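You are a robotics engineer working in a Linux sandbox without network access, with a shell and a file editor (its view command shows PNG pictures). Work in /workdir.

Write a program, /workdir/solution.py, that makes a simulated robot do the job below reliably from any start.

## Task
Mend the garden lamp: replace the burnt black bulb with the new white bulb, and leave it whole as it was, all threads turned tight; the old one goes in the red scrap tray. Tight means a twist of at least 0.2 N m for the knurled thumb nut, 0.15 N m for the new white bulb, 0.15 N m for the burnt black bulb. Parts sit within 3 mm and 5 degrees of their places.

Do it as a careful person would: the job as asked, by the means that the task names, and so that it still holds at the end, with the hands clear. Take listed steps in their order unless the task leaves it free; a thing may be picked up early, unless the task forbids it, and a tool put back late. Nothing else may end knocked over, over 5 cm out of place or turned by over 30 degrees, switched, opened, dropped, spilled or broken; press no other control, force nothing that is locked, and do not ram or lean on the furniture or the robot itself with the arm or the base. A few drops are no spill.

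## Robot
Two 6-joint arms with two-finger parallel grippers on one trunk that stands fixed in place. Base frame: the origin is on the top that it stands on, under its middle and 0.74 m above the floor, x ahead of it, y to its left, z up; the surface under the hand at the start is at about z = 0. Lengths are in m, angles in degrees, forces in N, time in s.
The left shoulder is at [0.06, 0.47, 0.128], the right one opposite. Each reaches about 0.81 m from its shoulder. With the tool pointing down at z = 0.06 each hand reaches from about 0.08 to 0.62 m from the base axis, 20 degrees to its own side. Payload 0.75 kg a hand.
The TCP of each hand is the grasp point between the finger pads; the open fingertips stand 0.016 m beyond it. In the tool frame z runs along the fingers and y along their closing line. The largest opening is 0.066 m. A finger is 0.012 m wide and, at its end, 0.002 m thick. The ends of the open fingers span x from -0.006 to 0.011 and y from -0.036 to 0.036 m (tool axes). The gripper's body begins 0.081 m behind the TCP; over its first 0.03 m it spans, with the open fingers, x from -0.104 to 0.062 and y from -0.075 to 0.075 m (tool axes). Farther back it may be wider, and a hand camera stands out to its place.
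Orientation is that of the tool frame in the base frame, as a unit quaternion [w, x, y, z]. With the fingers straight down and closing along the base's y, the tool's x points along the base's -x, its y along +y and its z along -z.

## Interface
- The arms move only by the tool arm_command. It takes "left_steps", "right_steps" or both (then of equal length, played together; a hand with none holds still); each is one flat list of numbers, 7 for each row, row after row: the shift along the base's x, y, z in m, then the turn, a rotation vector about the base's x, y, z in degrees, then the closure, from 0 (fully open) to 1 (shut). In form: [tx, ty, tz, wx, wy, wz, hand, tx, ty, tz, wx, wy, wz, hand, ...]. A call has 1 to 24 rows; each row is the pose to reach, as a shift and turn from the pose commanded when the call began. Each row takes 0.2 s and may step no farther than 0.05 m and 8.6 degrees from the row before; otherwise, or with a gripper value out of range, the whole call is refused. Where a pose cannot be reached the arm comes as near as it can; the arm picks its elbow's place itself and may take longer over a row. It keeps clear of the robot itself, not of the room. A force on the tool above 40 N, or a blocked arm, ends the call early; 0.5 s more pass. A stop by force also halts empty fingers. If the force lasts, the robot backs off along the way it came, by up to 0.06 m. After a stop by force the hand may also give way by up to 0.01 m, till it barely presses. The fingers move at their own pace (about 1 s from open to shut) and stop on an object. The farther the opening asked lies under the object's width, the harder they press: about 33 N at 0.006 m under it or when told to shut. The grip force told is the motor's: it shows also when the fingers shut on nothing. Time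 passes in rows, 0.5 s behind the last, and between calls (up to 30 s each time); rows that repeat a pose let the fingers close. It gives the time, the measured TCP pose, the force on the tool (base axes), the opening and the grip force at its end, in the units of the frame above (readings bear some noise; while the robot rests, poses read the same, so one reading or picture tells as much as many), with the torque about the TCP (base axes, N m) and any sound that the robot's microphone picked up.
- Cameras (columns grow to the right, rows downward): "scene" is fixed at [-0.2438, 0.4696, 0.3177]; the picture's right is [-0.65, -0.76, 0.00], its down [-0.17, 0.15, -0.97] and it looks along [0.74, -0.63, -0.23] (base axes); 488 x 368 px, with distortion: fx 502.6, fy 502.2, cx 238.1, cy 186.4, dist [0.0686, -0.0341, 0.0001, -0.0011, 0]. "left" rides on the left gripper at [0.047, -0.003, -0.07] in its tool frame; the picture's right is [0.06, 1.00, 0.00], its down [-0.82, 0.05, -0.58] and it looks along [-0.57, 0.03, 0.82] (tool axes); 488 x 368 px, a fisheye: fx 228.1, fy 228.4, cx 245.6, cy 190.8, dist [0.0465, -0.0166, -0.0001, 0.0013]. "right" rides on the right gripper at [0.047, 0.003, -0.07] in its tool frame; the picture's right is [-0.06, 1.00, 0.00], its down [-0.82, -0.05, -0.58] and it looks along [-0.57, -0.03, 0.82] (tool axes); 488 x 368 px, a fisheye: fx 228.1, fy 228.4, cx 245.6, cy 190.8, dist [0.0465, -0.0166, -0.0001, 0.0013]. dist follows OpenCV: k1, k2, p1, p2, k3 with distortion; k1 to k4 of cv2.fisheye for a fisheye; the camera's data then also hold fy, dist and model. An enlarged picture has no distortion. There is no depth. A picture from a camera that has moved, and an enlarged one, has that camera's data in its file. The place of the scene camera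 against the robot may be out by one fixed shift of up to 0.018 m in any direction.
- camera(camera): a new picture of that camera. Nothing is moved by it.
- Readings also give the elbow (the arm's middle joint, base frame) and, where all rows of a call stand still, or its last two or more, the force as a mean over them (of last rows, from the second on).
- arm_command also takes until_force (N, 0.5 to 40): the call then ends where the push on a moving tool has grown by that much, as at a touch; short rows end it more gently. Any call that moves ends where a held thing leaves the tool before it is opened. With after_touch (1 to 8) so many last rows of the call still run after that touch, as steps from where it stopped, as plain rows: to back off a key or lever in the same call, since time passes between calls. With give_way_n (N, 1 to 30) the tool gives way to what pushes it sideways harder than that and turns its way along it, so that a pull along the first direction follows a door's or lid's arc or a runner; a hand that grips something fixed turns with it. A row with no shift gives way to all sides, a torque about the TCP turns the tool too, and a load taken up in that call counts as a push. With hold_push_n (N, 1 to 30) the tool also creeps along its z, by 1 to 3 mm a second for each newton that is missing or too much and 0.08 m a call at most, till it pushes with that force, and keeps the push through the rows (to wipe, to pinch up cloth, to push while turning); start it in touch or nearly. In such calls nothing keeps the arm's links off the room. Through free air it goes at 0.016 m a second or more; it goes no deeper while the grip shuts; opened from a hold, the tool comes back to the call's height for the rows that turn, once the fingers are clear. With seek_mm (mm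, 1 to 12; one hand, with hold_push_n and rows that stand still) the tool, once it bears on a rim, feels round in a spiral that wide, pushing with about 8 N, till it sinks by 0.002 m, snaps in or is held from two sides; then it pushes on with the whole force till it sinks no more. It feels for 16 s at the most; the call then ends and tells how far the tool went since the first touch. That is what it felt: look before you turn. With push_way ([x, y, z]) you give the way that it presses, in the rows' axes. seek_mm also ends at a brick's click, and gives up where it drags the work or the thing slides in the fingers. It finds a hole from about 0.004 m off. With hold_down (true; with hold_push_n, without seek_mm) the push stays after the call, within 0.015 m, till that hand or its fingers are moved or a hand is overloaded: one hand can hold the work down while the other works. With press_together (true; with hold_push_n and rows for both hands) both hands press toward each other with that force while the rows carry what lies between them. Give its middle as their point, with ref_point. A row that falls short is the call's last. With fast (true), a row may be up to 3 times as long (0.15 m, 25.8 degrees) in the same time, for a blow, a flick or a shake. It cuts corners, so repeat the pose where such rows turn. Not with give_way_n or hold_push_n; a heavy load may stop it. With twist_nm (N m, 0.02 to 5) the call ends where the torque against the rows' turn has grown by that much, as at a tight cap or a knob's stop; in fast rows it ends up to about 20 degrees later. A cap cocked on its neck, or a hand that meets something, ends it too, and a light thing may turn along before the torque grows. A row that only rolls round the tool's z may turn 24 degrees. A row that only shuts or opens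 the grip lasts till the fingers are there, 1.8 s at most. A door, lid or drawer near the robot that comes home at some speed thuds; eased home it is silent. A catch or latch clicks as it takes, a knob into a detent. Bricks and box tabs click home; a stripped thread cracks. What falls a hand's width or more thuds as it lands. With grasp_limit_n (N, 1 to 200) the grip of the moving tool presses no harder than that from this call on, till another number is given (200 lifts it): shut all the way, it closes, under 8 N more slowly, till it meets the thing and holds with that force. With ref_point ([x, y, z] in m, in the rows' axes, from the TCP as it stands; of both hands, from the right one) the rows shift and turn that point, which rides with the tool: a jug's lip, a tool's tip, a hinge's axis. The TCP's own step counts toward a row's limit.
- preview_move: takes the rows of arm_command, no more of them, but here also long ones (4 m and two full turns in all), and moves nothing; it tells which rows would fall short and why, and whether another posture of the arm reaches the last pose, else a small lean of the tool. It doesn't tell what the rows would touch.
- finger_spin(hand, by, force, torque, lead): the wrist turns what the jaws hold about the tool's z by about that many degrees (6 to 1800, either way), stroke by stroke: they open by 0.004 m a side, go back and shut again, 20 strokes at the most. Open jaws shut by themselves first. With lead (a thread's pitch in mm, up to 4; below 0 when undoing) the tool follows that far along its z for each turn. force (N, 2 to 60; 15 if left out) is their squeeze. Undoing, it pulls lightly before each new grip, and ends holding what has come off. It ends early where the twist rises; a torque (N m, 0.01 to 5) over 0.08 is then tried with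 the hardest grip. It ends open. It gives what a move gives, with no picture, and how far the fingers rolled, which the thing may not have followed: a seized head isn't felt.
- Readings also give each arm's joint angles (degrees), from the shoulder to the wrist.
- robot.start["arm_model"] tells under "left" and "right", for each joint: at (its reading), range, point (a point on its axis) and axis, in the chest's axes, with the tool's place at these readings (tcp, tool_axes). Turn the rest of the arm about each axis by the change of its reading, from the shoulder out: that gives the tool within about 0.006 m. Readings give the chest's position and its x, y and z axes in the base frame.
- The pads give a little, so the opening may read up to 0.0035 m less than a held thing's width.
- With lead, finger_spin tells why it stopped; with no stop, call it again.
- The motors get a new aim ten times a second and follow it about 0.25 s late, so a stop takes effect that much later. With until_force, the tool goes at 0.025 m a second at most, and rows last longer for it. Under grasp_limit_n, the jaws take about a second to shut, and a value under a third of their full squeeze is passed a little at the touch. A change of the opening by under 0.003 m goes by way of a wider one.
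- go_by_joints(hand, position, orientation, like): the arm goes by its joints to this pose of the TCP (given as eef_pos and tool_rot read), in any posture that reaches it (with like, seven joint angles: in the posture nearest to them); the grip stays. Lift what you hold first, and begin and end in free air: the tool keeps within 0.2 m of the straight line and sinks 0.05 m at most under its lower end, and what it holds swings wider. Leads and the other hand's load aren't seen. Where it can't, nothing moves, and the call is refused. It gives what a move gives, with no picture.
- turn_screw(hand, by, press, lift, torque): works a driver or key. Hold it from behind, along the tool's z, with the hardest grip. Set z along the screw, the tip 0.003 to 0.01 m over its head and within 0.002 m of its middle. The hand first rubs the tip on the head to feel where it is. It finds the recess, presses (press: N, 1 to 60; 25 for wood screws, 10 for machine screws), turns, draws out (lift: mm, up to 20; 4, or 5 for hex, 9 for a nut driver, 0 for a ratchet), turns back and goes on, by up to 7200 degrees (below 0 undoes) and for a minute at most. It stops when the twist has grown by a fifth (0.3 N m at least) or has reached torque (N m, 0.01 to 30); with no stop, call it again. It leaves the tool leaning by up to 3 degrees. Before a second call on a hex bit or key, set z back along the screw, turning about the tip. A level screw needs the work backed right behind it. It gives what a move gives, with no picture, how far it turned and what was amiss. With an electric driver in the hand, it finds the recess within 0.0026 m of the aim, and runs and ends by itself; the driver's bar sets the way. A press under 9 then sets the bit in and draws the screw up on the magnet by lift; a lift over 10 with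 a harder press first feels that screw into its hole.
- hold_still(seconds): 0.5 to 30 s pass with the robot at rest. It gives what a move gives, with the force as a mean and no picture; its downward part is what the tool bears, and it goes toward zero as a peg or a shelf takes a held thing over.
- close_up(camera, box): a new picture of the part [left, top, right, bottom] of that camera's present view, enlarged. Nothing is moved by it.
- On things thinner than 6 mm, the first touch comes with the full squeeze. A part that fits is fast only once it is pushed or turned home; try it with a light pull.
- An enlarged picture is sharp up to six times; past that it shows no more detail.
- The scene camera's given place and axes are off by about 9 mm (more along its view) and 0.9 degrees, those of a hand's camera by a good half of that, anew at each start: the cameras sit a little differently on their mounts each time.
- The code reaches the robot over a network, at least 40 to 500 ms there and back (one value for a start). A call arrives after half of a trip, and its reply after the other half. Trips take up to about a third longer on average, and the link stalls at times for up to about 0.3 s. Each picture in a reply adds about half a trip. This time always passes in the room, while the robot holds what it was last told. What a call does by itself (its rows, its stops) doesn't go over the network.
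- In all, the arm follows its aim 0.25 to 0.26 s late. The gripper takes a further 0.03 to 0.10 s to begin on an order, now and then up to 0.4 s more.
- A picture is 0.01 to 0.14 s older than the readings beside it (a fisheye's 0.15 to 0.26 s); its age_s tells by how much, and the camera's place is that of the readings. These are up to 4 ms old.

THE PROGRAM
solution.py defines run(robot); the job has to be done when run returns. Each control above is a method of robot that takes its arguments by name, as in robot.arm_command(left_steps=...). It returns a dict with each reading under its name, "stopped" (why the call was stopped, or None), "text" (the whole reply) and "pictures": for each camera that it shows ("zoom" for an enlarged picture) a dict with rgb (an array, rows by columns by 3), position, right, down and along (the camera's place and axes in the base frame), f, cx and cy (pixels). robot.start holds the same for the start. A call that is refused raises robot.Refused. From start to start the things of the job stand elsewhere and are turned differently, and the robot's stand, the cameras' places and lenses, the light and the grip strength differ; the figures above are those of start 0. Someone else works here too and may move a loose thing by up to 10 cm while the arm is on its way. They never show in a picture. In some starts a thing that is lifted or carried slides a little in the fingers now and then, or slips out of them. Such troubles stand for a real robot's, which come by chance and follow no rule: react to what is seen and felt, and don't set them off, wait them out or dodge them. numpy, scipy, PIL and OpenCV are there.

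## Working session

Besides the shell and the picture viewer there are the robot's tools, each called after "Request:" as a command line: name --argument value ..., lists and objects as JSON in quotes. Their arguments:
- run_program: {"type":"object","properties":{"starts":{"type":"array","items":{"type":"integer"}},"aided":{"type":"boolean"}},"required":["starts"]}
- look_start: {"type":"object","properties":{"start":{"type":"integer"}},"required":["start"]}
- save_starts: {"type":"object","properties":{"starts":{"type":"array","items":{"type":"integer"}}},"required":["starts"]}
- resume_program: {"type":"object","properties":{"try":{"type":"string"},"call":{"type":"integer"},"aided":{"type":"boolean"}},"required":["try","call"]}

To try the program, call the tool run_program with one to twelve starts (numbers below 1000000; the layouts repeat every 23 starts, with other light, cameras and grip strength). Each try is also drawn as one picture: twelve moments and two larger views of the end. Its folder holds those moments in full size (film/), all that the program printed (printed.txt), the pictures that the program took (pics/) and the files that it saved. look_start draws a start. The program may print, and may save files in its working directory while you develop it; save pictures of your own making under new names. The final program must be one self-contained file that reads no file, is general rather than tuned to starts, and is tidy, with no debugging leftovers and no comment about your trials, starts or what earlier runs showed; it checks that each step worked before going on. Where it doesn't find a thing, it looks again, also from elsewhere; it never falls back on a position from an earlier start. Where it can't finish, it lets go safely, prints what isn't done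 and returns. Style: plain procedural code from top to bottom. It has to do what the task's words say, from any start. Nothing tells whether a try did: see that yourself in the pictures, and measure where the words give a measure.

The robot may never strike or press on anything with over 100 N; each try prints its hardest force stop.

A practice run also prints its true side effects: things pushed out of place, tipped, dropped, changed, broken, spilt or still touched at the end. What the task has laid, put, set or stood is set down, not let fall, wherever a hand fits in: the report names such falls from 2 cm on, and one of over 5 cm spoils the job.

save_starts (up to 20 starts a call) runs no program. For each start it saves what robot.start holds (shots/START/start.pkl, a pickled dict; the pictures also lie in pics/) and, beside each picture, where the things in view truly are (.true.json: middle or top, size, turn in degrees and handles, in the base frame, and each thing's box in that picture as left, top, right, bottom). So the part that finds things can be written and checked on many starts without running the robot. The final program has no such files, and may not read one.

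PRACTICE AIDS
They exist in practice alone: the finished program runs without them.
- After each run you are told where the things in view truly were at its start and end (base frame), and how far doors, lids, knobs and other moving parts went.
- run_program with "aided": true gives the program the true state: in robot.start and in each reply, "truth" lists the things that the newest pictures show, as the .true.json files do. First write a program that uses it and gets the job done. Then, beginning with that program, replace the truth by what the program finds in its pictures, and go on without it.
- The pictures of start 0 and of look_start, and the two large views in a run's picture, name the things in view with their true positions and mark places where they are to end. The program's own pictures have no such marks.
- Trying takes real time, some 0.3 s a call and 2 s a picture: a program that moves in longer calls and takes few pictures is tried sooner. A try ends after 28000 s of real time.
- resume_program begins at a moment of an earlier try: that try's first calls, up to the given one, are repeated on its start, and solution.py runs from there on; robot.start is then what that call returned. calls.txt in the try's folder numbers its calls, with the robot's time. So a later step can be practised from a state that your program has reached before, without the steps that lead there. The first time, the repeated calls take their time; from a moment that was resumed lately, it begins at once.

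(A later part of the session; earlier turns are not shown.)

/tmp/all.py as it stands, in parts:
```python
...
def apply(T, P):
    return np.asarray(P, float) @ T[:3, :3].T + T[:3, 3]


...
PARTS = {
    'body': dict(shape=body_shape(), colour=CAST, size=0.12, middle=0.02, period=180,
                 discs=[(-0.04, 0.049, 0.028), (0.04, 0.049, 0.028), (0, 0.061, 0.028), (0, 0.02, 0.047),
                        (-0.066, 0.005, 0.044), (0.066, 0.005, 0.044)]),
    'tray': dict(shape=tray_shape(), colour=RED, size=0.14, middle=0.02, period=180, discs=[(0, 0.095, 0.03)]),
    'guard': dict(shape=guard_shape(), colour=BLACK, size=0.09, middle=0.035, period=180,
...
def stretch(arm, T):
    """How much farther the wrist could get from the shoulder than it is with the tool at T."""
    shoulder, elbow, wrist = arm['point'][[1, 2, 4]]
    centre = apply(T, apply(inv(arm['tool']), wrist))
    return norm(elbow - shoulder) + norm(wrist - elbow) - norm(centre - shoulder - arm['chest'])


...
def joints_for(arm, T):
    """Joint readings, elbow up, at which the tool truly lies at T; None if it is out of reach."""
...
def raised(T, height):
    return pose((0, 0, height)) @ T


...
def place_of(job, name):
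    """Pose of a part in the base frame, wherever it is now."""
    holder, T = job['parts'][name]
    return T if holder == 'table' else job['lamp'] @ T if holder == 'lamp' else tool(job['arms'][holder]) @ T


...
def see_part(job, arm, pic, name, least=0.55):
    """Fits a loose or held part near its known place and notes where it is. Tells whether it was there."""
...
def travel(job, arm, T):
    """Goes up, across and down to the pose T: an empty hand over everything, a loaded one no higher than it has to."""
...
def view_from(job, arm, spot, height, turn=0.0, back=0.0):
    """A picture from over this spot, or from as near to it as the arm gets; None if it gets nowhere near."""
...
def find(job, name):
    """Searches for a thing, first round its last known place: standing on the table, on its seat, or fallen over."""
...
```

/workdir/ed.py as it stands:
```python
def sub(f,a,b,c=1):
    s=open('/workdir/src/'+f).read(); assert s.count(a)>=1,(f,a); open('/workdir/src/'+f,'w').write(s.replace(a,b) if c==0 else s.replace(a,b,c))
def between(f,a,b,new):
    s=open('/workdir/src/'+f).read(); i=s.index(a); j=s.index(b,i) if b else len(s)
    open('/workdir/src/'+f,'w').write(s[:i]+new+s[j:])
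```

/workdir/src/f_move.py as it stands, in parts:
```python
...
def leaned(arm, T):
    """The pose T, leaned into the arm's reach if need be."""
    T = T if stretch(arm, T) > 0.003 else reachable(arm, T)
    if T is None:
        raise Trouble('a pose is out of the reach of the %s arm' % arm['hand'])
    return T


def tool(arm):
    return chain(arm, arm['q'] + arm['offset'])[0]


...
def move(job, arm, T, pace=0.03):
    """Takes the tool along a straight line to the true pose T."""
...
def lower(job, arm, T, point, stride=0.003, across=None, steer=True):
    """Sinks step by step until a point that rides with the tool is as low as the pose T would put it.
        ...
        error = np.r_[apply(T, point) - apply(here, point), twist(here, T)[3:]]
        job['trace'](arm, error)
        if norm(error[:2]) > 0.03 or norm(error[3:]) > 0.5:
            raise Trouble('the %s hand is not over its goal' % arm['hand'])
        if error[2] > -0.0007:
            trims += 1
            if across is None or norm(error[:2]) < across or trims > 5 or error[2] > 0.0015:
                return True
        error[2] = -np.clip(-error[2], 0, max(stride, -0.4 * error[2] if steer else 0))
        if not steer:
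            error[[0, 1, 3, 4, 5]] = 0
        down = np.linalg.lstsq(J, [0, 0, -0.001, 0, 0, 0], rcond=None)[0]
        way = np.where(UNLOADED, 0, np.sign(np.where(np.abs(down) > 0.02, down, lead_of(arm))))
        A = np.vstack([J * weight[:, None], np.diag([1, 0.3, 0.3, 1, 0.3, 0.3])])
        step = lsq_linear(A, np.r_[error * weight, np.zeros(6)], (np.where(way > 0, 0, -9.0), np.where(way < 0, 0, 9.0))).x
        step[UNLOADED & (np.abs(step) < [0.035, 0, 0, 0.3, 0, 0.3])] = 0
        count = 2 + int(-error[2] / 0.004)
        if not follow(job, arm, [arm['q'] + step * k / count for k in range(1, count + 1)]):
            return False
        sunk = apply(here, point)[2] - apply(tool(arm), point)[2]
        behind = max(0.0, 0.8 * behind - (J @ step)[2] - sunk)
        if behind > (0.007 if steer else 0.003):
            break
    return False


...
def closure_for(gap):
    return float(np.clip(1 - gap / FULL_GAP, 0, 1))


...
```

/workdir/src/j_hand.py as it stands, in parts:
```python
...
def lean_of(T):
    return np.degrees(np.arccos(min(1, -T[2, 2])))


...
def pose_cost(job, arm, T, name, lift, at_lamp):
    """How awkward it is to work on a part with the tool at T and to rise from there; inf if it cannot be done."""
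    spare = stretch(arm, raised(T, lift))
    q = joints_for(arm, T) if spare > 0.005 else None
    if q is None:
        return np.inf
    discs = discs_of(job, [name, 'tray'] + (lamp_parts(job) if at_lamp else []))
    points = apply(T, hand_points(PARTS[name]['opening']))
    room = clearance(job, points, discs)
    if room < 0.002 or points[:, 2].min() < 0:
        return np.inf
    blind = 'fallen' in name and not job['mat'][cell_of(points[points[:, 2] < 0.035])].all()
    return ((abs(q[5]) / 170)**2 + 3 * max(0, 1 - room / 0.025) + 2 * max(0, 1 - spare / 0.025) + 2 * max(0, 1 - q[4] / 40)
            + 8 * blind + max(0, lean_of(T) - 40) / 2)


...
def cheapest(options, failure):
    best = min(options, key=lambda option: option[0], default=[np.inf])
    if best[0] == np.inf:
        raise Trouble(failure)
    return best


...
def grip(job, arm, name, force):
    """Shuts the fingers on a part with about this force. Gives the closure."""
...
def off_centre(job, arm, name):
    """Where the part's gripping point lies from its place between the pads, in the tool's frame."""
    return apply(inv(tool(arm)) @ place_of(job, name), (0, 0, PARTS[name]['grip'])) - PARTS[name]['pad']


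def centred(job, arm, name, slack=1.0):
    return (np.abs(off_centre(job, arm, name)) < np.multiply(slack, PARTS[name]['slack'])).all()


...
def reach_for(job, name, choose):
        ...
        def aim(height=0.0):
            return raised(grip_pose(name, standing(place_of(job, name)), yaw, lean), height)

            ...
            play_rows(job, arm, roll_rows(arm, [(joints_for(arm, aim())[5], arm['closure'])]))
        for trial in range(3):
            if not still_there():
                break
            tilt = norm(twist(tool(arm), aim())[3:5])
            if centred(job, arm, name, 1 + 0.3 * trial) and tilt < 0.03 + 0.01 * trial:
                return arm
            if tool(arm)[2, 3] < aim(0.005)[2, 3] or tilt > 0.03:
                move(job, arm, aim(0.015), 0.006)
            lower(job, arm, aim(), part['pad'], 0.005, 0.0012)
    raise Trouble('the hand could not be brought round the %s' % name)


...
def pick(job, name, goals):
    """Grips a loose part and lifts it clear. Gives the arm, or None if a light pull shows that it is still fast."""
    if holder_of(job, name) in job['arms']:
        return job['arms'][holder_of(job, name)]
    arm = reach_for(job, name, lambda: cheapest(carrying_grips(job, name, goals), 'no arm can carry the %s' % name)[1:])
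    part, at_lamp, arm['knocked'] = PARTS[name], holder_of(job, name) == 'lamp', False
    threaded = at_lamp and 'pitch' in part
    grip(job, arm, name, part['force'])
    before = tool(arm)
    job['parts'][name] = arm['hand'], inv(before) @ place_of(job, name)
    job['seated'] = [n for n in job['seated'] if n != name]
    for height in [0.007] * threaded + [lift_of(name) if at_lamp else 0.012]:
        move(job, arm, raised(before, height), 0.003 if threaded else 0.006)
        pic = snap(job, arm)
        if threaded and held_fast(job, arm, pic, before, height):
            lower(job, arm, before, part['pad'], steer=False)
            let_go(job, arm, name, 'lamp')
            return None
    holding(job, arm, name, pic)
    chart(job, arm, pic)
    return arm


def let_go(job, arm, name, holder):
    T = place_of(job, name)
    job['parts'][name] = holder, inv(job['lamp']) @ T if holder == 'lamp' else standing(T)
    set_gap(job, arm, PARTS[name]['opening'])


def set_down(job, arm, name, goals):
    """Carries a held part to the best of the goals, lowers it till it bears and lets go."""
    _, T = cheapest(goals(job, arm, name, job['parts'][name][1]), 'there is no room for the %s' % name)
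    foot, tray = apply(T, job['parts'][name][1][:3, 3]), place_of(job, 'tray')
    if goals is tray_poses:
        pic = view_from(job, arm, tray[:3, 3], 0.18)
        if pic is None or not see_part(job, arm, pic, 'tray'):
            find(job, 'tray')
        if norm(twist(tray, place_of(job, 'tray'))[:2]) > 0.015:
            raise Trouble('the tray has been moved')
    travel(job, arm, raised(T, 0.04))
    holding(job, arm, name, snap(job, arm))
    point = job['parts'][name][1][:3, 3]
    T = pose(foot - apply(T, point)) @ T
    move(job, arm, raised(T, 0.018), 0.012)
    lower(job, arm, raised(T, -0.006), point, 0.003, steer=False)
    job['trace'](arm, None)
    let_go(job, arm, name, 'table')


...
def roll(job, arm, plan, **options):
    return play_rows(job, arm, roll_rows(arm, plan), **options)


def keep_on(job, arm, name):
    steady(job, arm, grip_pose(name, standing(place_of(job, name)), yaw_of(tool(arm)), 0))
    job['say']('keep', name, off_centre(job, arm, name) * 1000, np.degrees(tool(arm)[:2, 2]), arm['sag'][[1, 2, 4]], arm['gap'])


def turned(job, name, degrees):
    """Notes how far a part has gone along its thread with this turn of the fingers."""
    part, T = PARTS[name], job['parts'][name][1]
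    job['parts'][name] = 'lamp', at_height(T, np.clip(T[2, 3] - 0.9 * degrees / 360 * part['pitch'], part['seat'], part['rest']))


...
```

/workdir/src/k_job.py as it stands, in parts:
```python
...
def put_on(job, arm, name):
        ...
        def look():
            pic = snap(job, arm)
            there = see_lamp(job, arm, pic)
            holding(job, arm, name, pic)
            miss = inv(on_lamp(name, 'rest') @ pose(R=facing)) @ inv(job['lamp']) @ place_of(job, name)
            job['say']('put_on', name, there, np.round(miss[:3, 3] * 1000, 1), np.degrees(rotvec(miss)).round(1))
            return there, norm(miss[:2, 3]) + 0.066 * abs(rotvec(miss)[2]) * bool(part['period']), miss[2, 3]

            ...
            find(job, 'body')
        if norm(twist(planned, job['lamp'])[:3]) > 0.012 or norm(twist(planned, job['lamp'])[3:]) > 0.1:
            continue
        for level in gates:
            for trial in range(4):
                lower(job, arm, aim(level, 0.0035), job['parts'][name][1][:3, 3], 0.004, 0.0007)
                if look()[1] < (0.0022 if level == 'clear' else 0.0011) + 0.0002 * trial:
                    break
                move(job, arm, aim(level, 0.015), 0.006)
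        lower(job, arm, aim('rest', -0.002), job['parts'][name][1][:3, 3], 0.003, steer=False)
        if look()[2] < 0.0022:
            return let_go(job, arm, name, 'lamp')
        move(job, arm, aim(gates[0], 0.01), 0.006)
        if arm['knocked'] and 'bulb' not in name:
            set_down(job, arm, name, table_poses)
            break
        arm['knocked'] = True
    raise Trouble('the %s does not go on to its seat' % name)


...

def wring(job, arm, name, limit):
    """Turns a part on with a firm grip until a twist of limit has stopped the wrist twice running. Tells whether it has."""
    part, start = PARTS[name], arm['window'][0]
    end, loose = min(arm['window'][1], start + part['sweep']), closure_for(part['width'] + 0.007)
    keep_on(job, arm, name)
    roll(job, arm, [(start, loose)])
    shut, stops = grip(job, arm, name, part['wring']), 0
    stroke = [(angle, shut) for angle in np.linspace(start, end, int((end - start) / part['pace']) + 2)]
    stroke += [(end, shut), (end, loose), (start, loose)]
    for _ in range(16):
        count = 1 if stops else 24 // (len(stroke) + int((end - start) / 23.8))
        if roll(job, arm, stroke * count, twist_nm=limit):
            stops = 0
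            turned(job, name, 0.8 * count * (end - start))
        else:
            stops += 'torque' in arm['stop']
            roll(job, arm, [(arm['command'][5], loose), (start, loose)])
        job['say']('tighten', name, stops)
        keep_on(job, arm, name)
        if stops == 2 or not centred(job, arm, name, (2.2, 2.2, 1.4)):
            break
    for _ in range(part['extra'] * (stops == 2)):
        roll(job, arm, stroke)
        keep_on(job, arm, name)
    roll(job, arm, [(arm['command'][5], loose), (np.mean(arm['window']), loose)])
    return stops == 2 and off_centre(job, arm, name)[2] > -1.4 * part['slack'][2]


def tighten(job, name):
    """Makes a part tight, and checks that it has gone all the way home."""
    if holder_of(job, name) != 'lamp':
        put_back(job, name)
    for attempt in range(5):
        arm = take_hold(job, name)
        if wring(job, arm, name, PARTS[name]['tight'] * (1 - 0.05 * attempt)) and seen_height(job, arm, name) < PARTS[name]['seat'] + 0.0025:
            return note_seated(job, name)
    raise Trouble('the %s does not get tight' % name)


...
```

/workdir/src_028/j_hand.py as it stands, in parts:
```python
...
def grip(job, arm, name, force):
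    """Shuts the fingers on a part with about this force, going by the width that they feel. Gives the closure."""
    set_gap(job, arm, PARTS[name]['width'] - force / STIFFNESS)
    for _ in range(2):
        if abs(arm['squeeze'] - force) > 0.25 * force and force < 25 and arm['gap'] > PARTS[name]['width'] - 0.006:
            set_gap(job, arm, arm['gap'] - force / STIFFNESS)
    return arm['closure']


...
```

```bash
cd /workdir && cat src/a_geom.py src/e_kin.py; cat t22.py t23.py; ls
```

```text
from contextlib import suppress

import numpy as np
import cv2
from scipy import ndimage
from scipy.optimize import lsq_linear
from scipy.spatial.transform import Rotation


# ---------------------------------------------------------------- poses

def pose(p=(0, 0, 0), R=None):
    T = np.eye(4)
    T[:3, 3] = p
    if R is not None:
        T[:3, :3] = R
    return T


def rot(v):
    return Rotation.from_rotvec(np.array(v, float)).as_matrix()


def rotvec(R):
    return Rotation.from_matrix(np.array(R[:3, :3])).as_rotvec()


def rot_z(degrees):
    return rot([0, 0, np.radians(degrees)])


def inv(T):
    return pose(-T[:3, :3].T @ T[:3, 3], T[:3, :3].T)


def apply(T, P):
    return np.asarray(P, float) @ T[:3, :3].T + T[:3, 3]


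def unit(v):
    v = np.asarray(v, float)
    return v / (np.linalg.norm(v, axis=-1, keepdims=True) + 1e-12)


def norm(v):
    return float(np.linalg.norm(v))


def wrap(degrees):
    return (degrees + 180.0) % 360.0 - 180.0


def heading(v):
    return float(np.degrees(np.arctan2(v[1], v[0])))


# ---------------------------------------------------------------- cameras

def camera_pose(pic):
    axes = np.column_stack([pic['right'], pic['down'], pic['along']])
    return pose(pic['position'], Rotation.from_matrix(axes).as_matrix())


def project(pic, P):
    """Pixels of points given in the camera's frame."""
    x, y, z = np.moveaxis(P, -1, 0)
    r = np.hypot(x, y) + 1e-12
    if pic.get('model') == 'fisheye':
        k, t = pic['dist'], np.arctan2(r, z)
        t = np.minimum(t, 1.5)
        s = t * (1 + k[0] * t**2 + k[1] * t**4 + k[2] * t**6 + k[3] * t**8) / r
    else:
        s = 1 / np.maximum(z, 1e-3)
        if pic.get('model') == 'radial':
            k, t = pic['dist'], np.minimum(r * s, 1.0)
            s = s * (1 + k[0] * t**2 + k[1] * t**4)
    return np.stack([pic['cx'] + pic['f'] * x * s, pic['cy'] + pic.get('fy', pic['f']) * y * s], -1)


def sight(pic, uv):
    """Unit rays, in the camera's frame, through these pixels."""
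    uv = np.asarray(uv, float)
    x, y = (uv[..., 0] - pic['cx']) / pic['f'], (uv[..., 1] - pic['cy']) / pic.get('fy', pic['f'])
    r = np.hypot(x, y) + 1e-12
    angles = np.linspace(0, 1.45, 300)
    rays = np.column_stack([np.sin(angles), 0 * angles, np.cos(angles)])
    t = np.interp(r, (project(pic, rays)[:, 0] - pic['cx']) / pic['f'], angles)
    return np.stack([np.sin(t) * x / r, np.sin(t) * y / r, np.cos(t)], -1)


def sample(image, uv):
    """Colours at these (fractional) pixels; uv has the shape (a, b, 2)."""
    uv = uv.astype(np.float32)
    return cv2.remap(image, uv[..., 0], uv[..., 1], cv2.INTER_LINEAR, borderMode=cv2.BORDER_REPLICATE)


# ---------------------------------------------------------------- the arm's kinematics

def spin(axis, degrees):
    x, y, z = axis
    K = np.array([[0, -z, y], [z, 0, -x], [-y, x, 0]])
    return np.eye(3) + np.sin(np.radians(degrees)) * K + (1 - np.cos(np.radians(degrees))) * K @ K


def chain(arm, q):
    """Tool pose at these joint angles, and its twist (shift, turn) for one degree of each joint."""
    T, points, axes = pose(arm['chest']), [], []
    for point, axis, angle in zip(arm['point'], arm['axis'], q - arm['at']):
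        points.append(apply(T, point))
        axes.append(T[:3, :3] @ axis)
        R = spin(axis, angle)
        T = T @ pose(point - R @ point, R)
    T = T @ arm['tool']
    return T, np.radians(np.vstack([np.cross(axes, T[:3, 3] - points).T, np.transpose(axes)]))


def twist(A, B):
    """Shift and turn, in the base's axes, that lead from pose A to pose B."""
    return np.r_[B[:3, 3] - A[:3, 3], rotvec(B[:3, :3] @ A[:3, :3].T)]


def solve(arm, T, q):
    """Joint angles near q that put the tool at T, or None."""
    q = np.array(q, float)
    for _ in range(30):
        now, J = chain(arm, q)
        error = twist(now, T)
        if norm(error) < 2e-5:
            return q
        step = np.linalg.solve(J.T @ J + 1e-8 * np.eye(len(q)), J.T @ error)
        q += step * min(1, 25 / np.abs(step).max())
    return None


def make_arm(start, hand):
    """The arm's model, with its last joint counted clockwise about the tool's z."""
    model = start['arm_model'][hand]
    joints = [i for i, axis in enumerate(model['axis']) if any(axis)]
    axes = Rotation.from_matrix(np.transpose(model['tool_axes'])).as_matrix()
    sign = np.r_[np.ones(5), np.sign(axes[:, 2] @ model['axis'][joints[5]])]
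    return {'hand': hand, 'joints': joints, 'sign': sign, 'chest': np.array(start['chest position']),
            'point': np.array(model['point'])[joints], 'axis': unit(model['axis'])[joints] * sign[:, None],
            'at': np.array(model['at'])[joints] * sign, 'range': np.sort(np.array(model['range'])[joints] * sign[:, None]),
            'tool': pose(model['tcp'], axes)}


def read_pose(reply, hand):
    w, x, y, z = reply[hand + '_tool_rot']
    return pose(reply[hand + '_eef_pos'], Rotation.from_quat([x, y, z, w]).as_matrix())


def upright(yaw, lean=0.0):
    """Tool axes: fingers down, the tool's -x at this heading, the fingertips leaning out that way by lean."""
    return rot_z(yaw) @ spin((0, 1, 0), -lean) @ np.diag([-1.0, 1, -1])


def stretch(arm, T):
    """How much farther the wrist could get from the shoulder than it is with the tool at T."""
    shoulder, elbow, wrist = arm['point'][[1, 2, 4]]
    centre = apply(T, apply(inv(arm['tool']), wrist))
    return norm(elbow - shoulder) + norm(wrist - elbow) - norm(centre - shoulder - arm['chest'])


def bearing(arm, p):
    return heading(np.asarray(p) - arm['point'][1])


def joints_for(arm, T):
    """Joint readings, elbow up, at which the tool truly lies at T; None if it is out of reach."""
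    if stretch(arm, T) < 0.002:
        return None
    azimuth = bearing(arm, T[:3, 3] - 0.2 * T[:3, 2])
    roll = wrap(heading(T[:3, 1]) - 90 - azimuth)
    q = solve(arm, T, [azimuth * arm['axis'][0, 2], 15, 80, 0, 80, -roll])
    if q is None:
        return None
    q = wrap(q - arm['offset'])
    inside = (q > arm['range'][:, 0] + 2).all() and (q < arm['range'][:, 1] - 2).all()
    return q if inside and q[4] > 15 else None


def raised(T, height):
    return pose((0, 0, height)) @ T


def reachable(arm, T, most=35):
    """The pose T, leaned outward about the TCP as far as it takes to be within reach; None if that is too far."""
    axis = rot_z(bearing(arm, T[:3, 3]))[:, 1]
    for lean in np.arange(0, most + 1, 1.0):
        L = pose(T[:3, 3], spin(axis, -lean) @ T[:3, :3])
        if stretch(arm, L) > 0.006:
            return L if joints_for(arm, L) is not None else None
    return None
# lamp yaw/shift per step + tighten lines
import sys,re
for run in sys.argv[1:]:
    out=''; last=None; T=''
    for l in open('/workdir/runs/%s/log.txt'%run):
        w=l.split()
        if w and w[0]=='tighten': T+=w[3]
        if 'held thing left' in l: T+='L'
        if l.startswith('Trouble'): T+='!'
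        if l.startswith('DONE'):
            m=re.search(r'body:lamp\[(.*?),(.*?),.*?\] y(-?\d+)',l); v=[float(g) for g in m.groups()]
            if last: 
                d=((v[0]-last[0])**2+(v[1]-last[1])**2)**.5; a=(v[2]-last[2]+180)%360-180
                if T or d>2.5 or abs(a)>1.5: out+=' |%s %s %.0fmm %.0f°'%(l.split('body:')[0][5:].replace('the ','').replace('tighten','T').replace('put ','').replace('take ','').strip(),T,d,a)
            last=v; T=''
    print(run[4:],out)
# compact put_on traces
import sys,re
for run in sys.argv[1:]:
    out=''; z=[]
    for l in open('/workdir/runs/%s/log.txt'%run):
        w=l.replace('[',' ').replace(']',' ').replace(',',' ').split()
        if not w: continue
        if w[0]=='lower': z.append(float(w[3]))
        elif w[0]=='put_on':
            k=w.index('True') if 'True' in w else w.index('False'); x,y,h=[float(v) for v in w[k+1:k+4]]; a,b=[float(v) for v in w[k+4:k+6]]
            if not out.endswith(' ') : out+=' '+''.join(w[1:k])+': '
            out+='%s(%.1f,%.1f,%.1f%s%s) '%('v%d'%len(z) if z else '',x,y,h,' t%d'%(a*a+b*b)**.5 if a*a+b*b>4 else '','' if w[k]=='True' else ' NOLAMP'); z=[]
        elif w[0] in('DONE','Trouble'): out=out.rstrip()+(' !' if w[0]=='Trouble' else '')+('\n' if out and not out.endswith('\n') else ''); z=[]
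        elif w[0]=='fit' and w[2]!='lamp' and not out.endswith(' '): z=[]
    print('==',run); print(re.sub('\n+','\n',out).strip('\n'))
__pycache__
ba.py
build.sh
col.py
crop.py
d6_1.pkl
d6_24.pkl
dev.py
devrun.py
e.py
ed.py
exp.py
exp2.py
exp3.py
exp4.py
exp5.py
fing.pkl
full.py
handeye6.pkl
lamp1.pkl
lamp2.pkl
layouts.txt
m.png
model0.py
mont.py
o1.txt
o2.txt
pics
runs
shots
sl.py
solution.py
src
src_028
start0
t1.py
t10.py
t11.py
t12.py
t13.py
t14.py
t15.py
t16.py
t17.py
t18.py
t19.py
t2.py
t20.py
t21.py
t22.py
t23.py
t3.py
t4.py
t5.py
t6.py
t7.py
t8.py
t9.py
tm.py
truth.py
tv.py
v
```

```bash
cd /workdir && grep -n -v "lower\|fit #" runs/031_start1/log.txt | awk '/DONE take the glass/{f=1} f{print} /DONE put the old/{exit}' | cut -c1-170 | head -40; python3 t22.py $(cd runs; ls -d 031_*)
```

```text
169:DONE take the glass off body:lamp[238.5,-9.0,0.1] y67 guard:table[100.7,168.0,0.2] y37 glass:table[350.6,-120.3,2.0] y48 nut a:table[248.9,161.6,0.0] y121 nut b:table
170:== saved s05 call 251 t 490.1 real 634
194:   keep old bulb [-0.2  0.3 -2.9] [-0.1 -0.5] [-1.2 -0.6  0.2] 0.058 #273 t519
195:   keep old bulb [-0.7 -1.6 -2.1] [ 0.1 -0.2] [-1.2 -0.6  0.2] 0.0488 #277 t526
198:   unscrew old bulb 0.0085 [-0.9 -0.2 -2. ] 0.0488 #279 t528
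199:   keep old bulb [-0.8 -0.6 -1.8] [-0.1 -0.3] [-1.2 -0.6  0.2] 0.0488 #280 t529
200:   keep old bulb [-0.3 -1.6  0.2] [0.1 0. ] [-1.2 -0.6  0.2] 0.0492 #283 t537
201:   keep old bulb [-0.1 -1.  -0. ] [0.2 0.1] [-1.2 -0.6  0.2] 0.0492 #285 t542
202:   keep old bulb [ 0.7 -0.5 -0.1] [0.3 0.2] [-1.2 -0.6  0.2] 0.0492 #287 t548
205:   unscrew old bulb 0.0033 [-0.3  1.2 -1. ] 0.0492 #289 t550
206:   keep old bulb [-0.1  0.8 -0.4] [ 0.1 -0. ] [-1.2 -0.6  0.2] 0.0492 #290 t551
207:   keep old bulb [-0.2 -1.5  0.6] [0.1 0.3] [-1.2 -0.6  0.2] 0.0492 #295 t561
208:   keep old bulb [-0.2 -1.4  0.6] [0.1 0.3] [-1.2 -0.6  0.2] 0.0492 #297 t567
209:   keep old bulb [-0.2 -0.9  1.1] [0.1 0.3] [-1.2 -0.6  0.2] 0.0496 #298 t572
212:   unscrew old bulb 0.0003 [-0.4  0.3  1.3] 0.0496 #300 t573
213:   keep old bulb [-0.4  0.3  1.3] [0.  0.3] [-1.2 -0.6  0.2] 0.0496 #300 t573
214:   keep old bulb [0.2 0.  1.3] [0.  0.3] [-1.2 -0.6  0.2] 0.0496 #304 t583
215:   keep old bulb [2.5 2.2 1.6] [0.4 0.2] [-1.2 -0.6  0.2] 0.0496 #305 t586
234:   risen -0.0001 0.0001 #328 t613
251:   keep old bulb [-2.1  0.2  1.1] [-0.  -0.3] [-0.9 -1.   0.7] 0.0576 #343 t632
252:   keep old bulb [-1.5  0.5  1.4] [-0.1 -0. ] [-0.9 -1.   0.7] 0.0492 #347 t639
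255:   unscrew old bulb -0.0003 [-1.5  0.2  1.2] 0.0492 #349 t640
256:   keep old bulb [-1.5  0.2  1.2] [-0.2 -0.1] [-0.9 -1.   0.7] 0.0492 #349 t640
257:   keep old bulb [-0.1  0.2  2.2] [ 0.2 -0. ] [-0.9 -1.   0.7] 0.0496 #354 t651
258:   keep old bulb [-1.  -0.3  1.3] [-0.1  0.1] [-0.9 -1.   0.7] 0.0496 #355 t654
262:   risen 0.0003 0.0066 #362 t661
264:   risen 0.0006 0.0244 #364 t664
278:   black 15.0 #384 t698
279:DONE put the old bulb in the tray body:lamp[236.2,-19.4,-0.0] y103 guard:table[100.7,168.0,0.2] y37 glass:table[350.6,-120.3,2.0] y48 nut a:table[248.9,161.6,0.0] y12
start1  |glass off  3mm 1° |old bulb in tray  11mm 36° |new bulb in ! 5mm -2° |T new bulb 0012 1mm -5° |T nut b 00000001000000011012 2mm -1° |T nut a 0000010101010101101010101012 1mm 0°
start11  |old bulb in tray  3mm 2° |new bulb in  4mm -6° |T new bulb 01012 11mm -70° |nut b on  1mm -2° |T nut b 0000000001010112 3mm 1° |T nut a 000100101012 3mm 1°
start14  |T new bulb 001012 4mm -69° |T nut b 0000000010001001010012 1mm -1° |T nut a 000100101010101010101010100101011012 2mm 0°
start16  |new bulb in  3mm -2° |T new bulb 01012 3mm -63° |T nut b 000000012 2mm 0° |T nut a 000101010101012 2mm 0°
start2  |T new bulb 0012 0mm 0° |nut a on ! 1mm 0° |T nut b 00000000011010101010000012 2mm -2° |T nut a 0101012 1mm -1°
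start20  |new bulb in  3mm 0° |T new bulb 00012 5mm -47° |T nut b 000000010101001012 1mm 0° |T nut a 000012 0mm 0°
start21  |old bulb in tray ! 2mm 1° |new bulb in  3mm -4° |T new bulb 0012 1mm 0° |glass on  1mm 2° |nut b on ! 3mm -3° |T nut b 000000101010101012 1mm 1° |T nut a 000010012 6mm -4°
start22  |new bulb in  1mm -3° |T new bulb 001012 7mm -41° |guard on ! 2mm 0° |nut a on  1mm -3° |nut b on  5mm 0° |T nut b 000000010101010110101010101010101010101010101010101010100101010110101012 2mm -1° |T nut a 001012 3mm 0°
start3  |nut a off  3mm 0° |old bulb in tray ! 2mm -1° |new bulb in  8mm -7° |T new bulb 001012 7mm -60° |T nut b 0000001012 2mm 1° |T nut a 0001012 2mm -1°
start4  |new bulb in  2mm -3° |T new bulb 0012 0mm 0° |T nut b 00000001000101001011012 1mm -2° |T nut a 00010101010101011012 2mm 0°
start5  |new bulb in  5mm -9° |T new bulb 01012 5mm -59° |T nut b 0000000001010100010101010101001010100100112 6mm -1° |T nut a 000001012 2mm -1°
start8  |hands away !!!!! 2mm -1°
```

```bash
cd /workdir && cp -r src src_031 && cat > e.py <<'EOF'
from ed import sub, between
between('k_job.py','def wring(','def tighten(','''def firm_strokes(job, arm, name, shut, most, **options):
    """Makes up to so many tightening strokes in one call, then opens and rolls back. Tells whether the twist ended them."""
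    part, start, here = PARTS[name], arm['window'][0], arm['command'][5]
    sweep, loose = min(arm['window'][1] - start, part['sweep']), closure_for(part['width'] + 0.007)
    on = [(angle, shut) for angle in np.linspace(here, here + sweep, int(sweep / part['pace']) + 2)] + [(here + sweep, shut)]
    again = min(most - 1, (24 - len(on)) // (len(on) + 2 + int(sweep / 23.8)))
    if roll(job, arm, on + ([(here + sweep, loose), (here, loose)] + on) * again, **options):
        turned(job, name, 0.8 * (1 + again) * sweep)
    stopped = 'torque' in arm['stop']
    roll(job, arm, [(arm['command'][5], loose), (start, loose)])
    keep_on(job, arm, name)
    return stopped


def wring(job, arm, name, limit):
    """Turns a part on with a firm grip until a twist of limit has stopped the wrist twice running. Tells whether it has."""
    part = PARTS[name]
    keep_on(job, arm, name)
    roll(job, arm, [(arm['window'][0], closure_for(part['width'] + 0.007))])
    shut, stops = grip(job, arm, name, part['wring']), 0
    for _ in range(16):
        stops = stops + 1 if firm_strokes(job, arm, name, shut, 1 if stops else 3, twist_nm=limit) else 0
        job['say']('tighten', name, stops)
        if stops == 2 or not centred(job, arm, name, (2.2, 2.2, 1.4)):
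            break
    for _ in range(part['extra'] * (stops == 2)):
        firm_strokes(job, arm, name, shut, 1)
    roll(job, arm, [(np.mean(arm['window']), arm['closure'])])
    return stops == 2 and off_centre(job, arm, name)[2] > -1.4 * part['slack'][2]


''')
sub('k_job.py','''                move(job, arm, aim(level, 0.015), 0.006)
        lower(job, arm, aim('rest', -0.002), job['parts'][name][1][:3, 3], 0.003, steer=False)
        if look()[2] < 0.0022:
            return let_go(job, arm, name, 'lamp')
        move(job, arm, aim(gates[0], 0.01), 0.006)
''','''                move(job, arm, leaned(arm, aim(level, 0.015)), 0.006)
        for push in range(3):
            lower(job, arm, aim('rest', -0.002), job['parts'][name][1][:3, 3], 0.003, steer=False)
            _, beside, above = look()
            if above < 0.0022 + 0.0006 * push:
                return let_go(job, arm, name, 'lamp')
            if beside > 0.0016 and above > part['entry'] - part['rest'] - 0.0015:
                break
        move(job, arm, leaned(arm, aim(gates[0], 0.01)), 0.006)
''')
sub('f_move.py','''        error[2] = -np.clip(-error[2], 0,''','''        patience = 0.007 if steer or error[2] < -0.01 else 0.003
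        error[2] = -np.clip(-error[2], 0,''')
sub('f_move.py','''        if behind > (0.007 if steer else 0.003):''','''        if behind > patience:''')
sub('j_hand.py','''    q = joints_for(arm, T) if spare > 0.005 else None
''','''    q = joints_for(arm, T) if spare > -0.003 and stretch(arm, T) > 0.005 else None
''')
sub('j_hand.py','''    return ((abs(q[5]) / 170)**2 + 3 * max(0, 1 - room / 0.025) + 2 * max(0, 1 - spare / 0.025) + 2 * max(0, 1 - q[4] / 40)
            + 8 * blind + max(0, lean_of(T) - 40) / 2)''','''    return ((abs(q[5]) / 170)**2 + 3 * max(0, 1 - room / 0.025) + 5 * max(0, 1 - spare / 0.035) + 2 * max(0, 1 - q[4] / 40)
            + 8 * (spare < 0.005) + 8 * blind + max(0, lean_of(T) - 40) / 2)''')
between('j_hand.py','''    _, T = cheapest(goals(job, arm, name, job['parts'][name][1]), 'there is no room''','''    travel(job, arm, raised(T, 0.04))''','''    if goals is tray_poses:
        pic = view_from(job, arm, place_of(job, 'tray')[:3, 3], 0.18)
        if pic is None or not see_part(job, arm, pic, 'tray'):
            find(job, 'tray')
    _, T = cheapest(goals(job, arm, name, job['parts'][name][1]), 'there is no room for the %s' % name)
    foot = apply(T, job['parts'][name][1][:3, 3])
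''')
sub('j_hand.py','''    travel(job, arm, raised(T, 0.04))''','''    travel(job, arm, leaned(arm, raised(T, 0.04)))''')
sub('j_hand.py','''    lower(job, arm, raised(T, -0.006), point, 0.003, steer=False)
    job['trace'](arm, None)
''','''    for _ in range(2):
        if lower(job, arm, raised(T, -0.006), point, 0.003, steer=False) or apply(tool(arm), point)[2] < foot[2] + 0.005:
            break
    job['say']('set_down', name, apply(tool(arm), point)[2] - foot[2])
''')
sub('j_hand.py','''        move(job, arm, raised(before, height), 0.003''','''        move(job, arm, leaned(arm, raised(before, height)), 0.003''')
sub('j_hand.py','''                move(job, arm, aim(0.015), 0.006)''','''                move(job, arm, leaned(arm, aim(0.015)), 0.006)''')
EOF
python3 e.py && ./build.sh full.py && sed -n 1,40p t15.py && sed -n 1,30p t21.py
```

```text
from dev import *
from truth import things
import time,sys
np.set_printoptions(suppress=True,precision=1,linewidth=160)
class Rb: pass
def setup(s):
    r=Rb(); r.start=pickle.load(open(f'shots/{s}/start.pkl','rb')); t=things(s); job=new_job(r)
    g=t['wire lamp guard'][0]; job['lamp']=pose((*g['centre'][:2],0),rot_z(g['yaw']))
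    for n,k in (('new bulb','new white bulb'),('tray','red scrap tray')):
        c=t[k][0] if k in t else dict(centre=[.32,-.32],yaw=-90)
        job['parts'][n]='table',pose((*c['centre'][:2],0),rot_z(c['yaw']))
    job['free'][:]=(CELLS[...,0]>0.08)&(CELLS[...,0]<0.55)&(abs(CELLS[...,1])<0.4)
    for k in ('bulb block','leaflet'):
        if k in t:
            c=t[k][0]; L=apply(inv(pose(c['centre'],rot_z(c['yaw']))),CELLS)
            m=(abs(L[...,0])<c['size'][0]/2)&(abs(L[...,1])<c['size'][1]/2); job['free']&=~m
            if k=='leaflet':
                behind=np.cumsum(np.cumsum(m,axis=0)>0,axis=0)*CELL; job['hill']=ndimage.maximum_filter(np.minimum(1.55*behind,0.27),3)
    for a in job['arms'].values(): a['q']=joints_for(a,standby(a))
    return job
if __name__=='__main__':
  for s in range(23):
    job=setup(s); out=[]; t0=time.time()
    def tryit(tag,f):
        try: a,y,l=f(); out.append('%s:%s%d%s'%(tag,a['hand'][0],l,'w%d'%(a['window'][1]-a['window'][0]) if tag[0]=='t' else ''))
        except Trouble as e: out.append('%s:FAIL'%tag)
    for n in ('nut a','nut b'): tryit('t'+n[-1],lambda: turning_grip(job,n)); tryit('c'+n[-1],lambda: cheapest(carrying_grips(job,n,table_poses),"")[1:])
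    del job['parts']['nut a'],job['parts']['nut b']
    tryit('guard',lambda: cheapest(carrying_grips(job,'guard',table_poses),"")[1:]); del job['parts']['guard']
    tryit('glass',lambda: cheapest(carrying_grips(job,'glass',table_poses),"")[1:]); del job['parts']['glass']
    tryit('tb',lambda: turning_grip(job,'old bulb')); tryit('old',lambda: cheapest(carrying_grips(job,'old bulb',tray_poses),"")[1:]); del job['parts']['old bulb']
    tryit('new',lambda: cheapest(carrying_grips(job,'new bulb',seat_poses),"")[1:])
    print(s,' '.join(out),job['lamp'][:2,3]*1000,place_of(job,'new bulb')[:2,3]*1000,round(time.time()-t0,1))
# offline: fallen bulb options in the states of run 028
from tv import *
import time
rng=np.random.default_rng(0)
for run in sys.argv[1:]:
    n,job=pickle.load(open('runs/%s/state_s06.pkl'%run,'rb')); p=job['parts'].pop('new bulb')[1][:2,3]; out=[]; t0=time.time()
    f='fallen new bulb'
    def seats(job,arm,_,held): return seat_poses(job,arm,'new bulb',held@LYING)
    for k in range(6):
        while 1:
            a=rng.uniform(0,360); T=pose((*p,0))@pose(rot_z(a)[:,0]*rng.uniform(.05,.11),rot_z(a+180+rng.normal()*60)); job['parts'].pop(f,None)
            P=apply(T,[(0,0,0.01),(.04,0,0.01)])
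            if clearance(job,P,discs_of(job,[]))>0.023 and job['mat'][cell_of(P)].all(): break
        job['parts'][f]='table',T
        o=min(carrying_grips(job,f,seats),key=lambda o:o[0]); s='%.0f%s%d'%(o[0],o[1]['hand'][0],o[3])
        if o[0]>13:
            o=min(carrying_grips(job,f,handy_poses),key=lambda o:o[0]); s+='>%.0f%s%d'%(o[0],o[1]['hand'][0],o[3])
            if o[0]<np.inf:
                held=inv(grip_pose(f,T,o[2],o[3]))@T; G=cheapest(handy_poses(job,o[1],f,held),'')[1]; job['parts'][f]='table',G@held
                o=min(carrying_grips(job,f,seats),key=lambda o:o[0]); s+='>%.0f%s%d'%(o[0],o[1]['hand'][0],o[3])
        out.append(s)
    print(run,p*1000,out,round(time.time()-t0))
```

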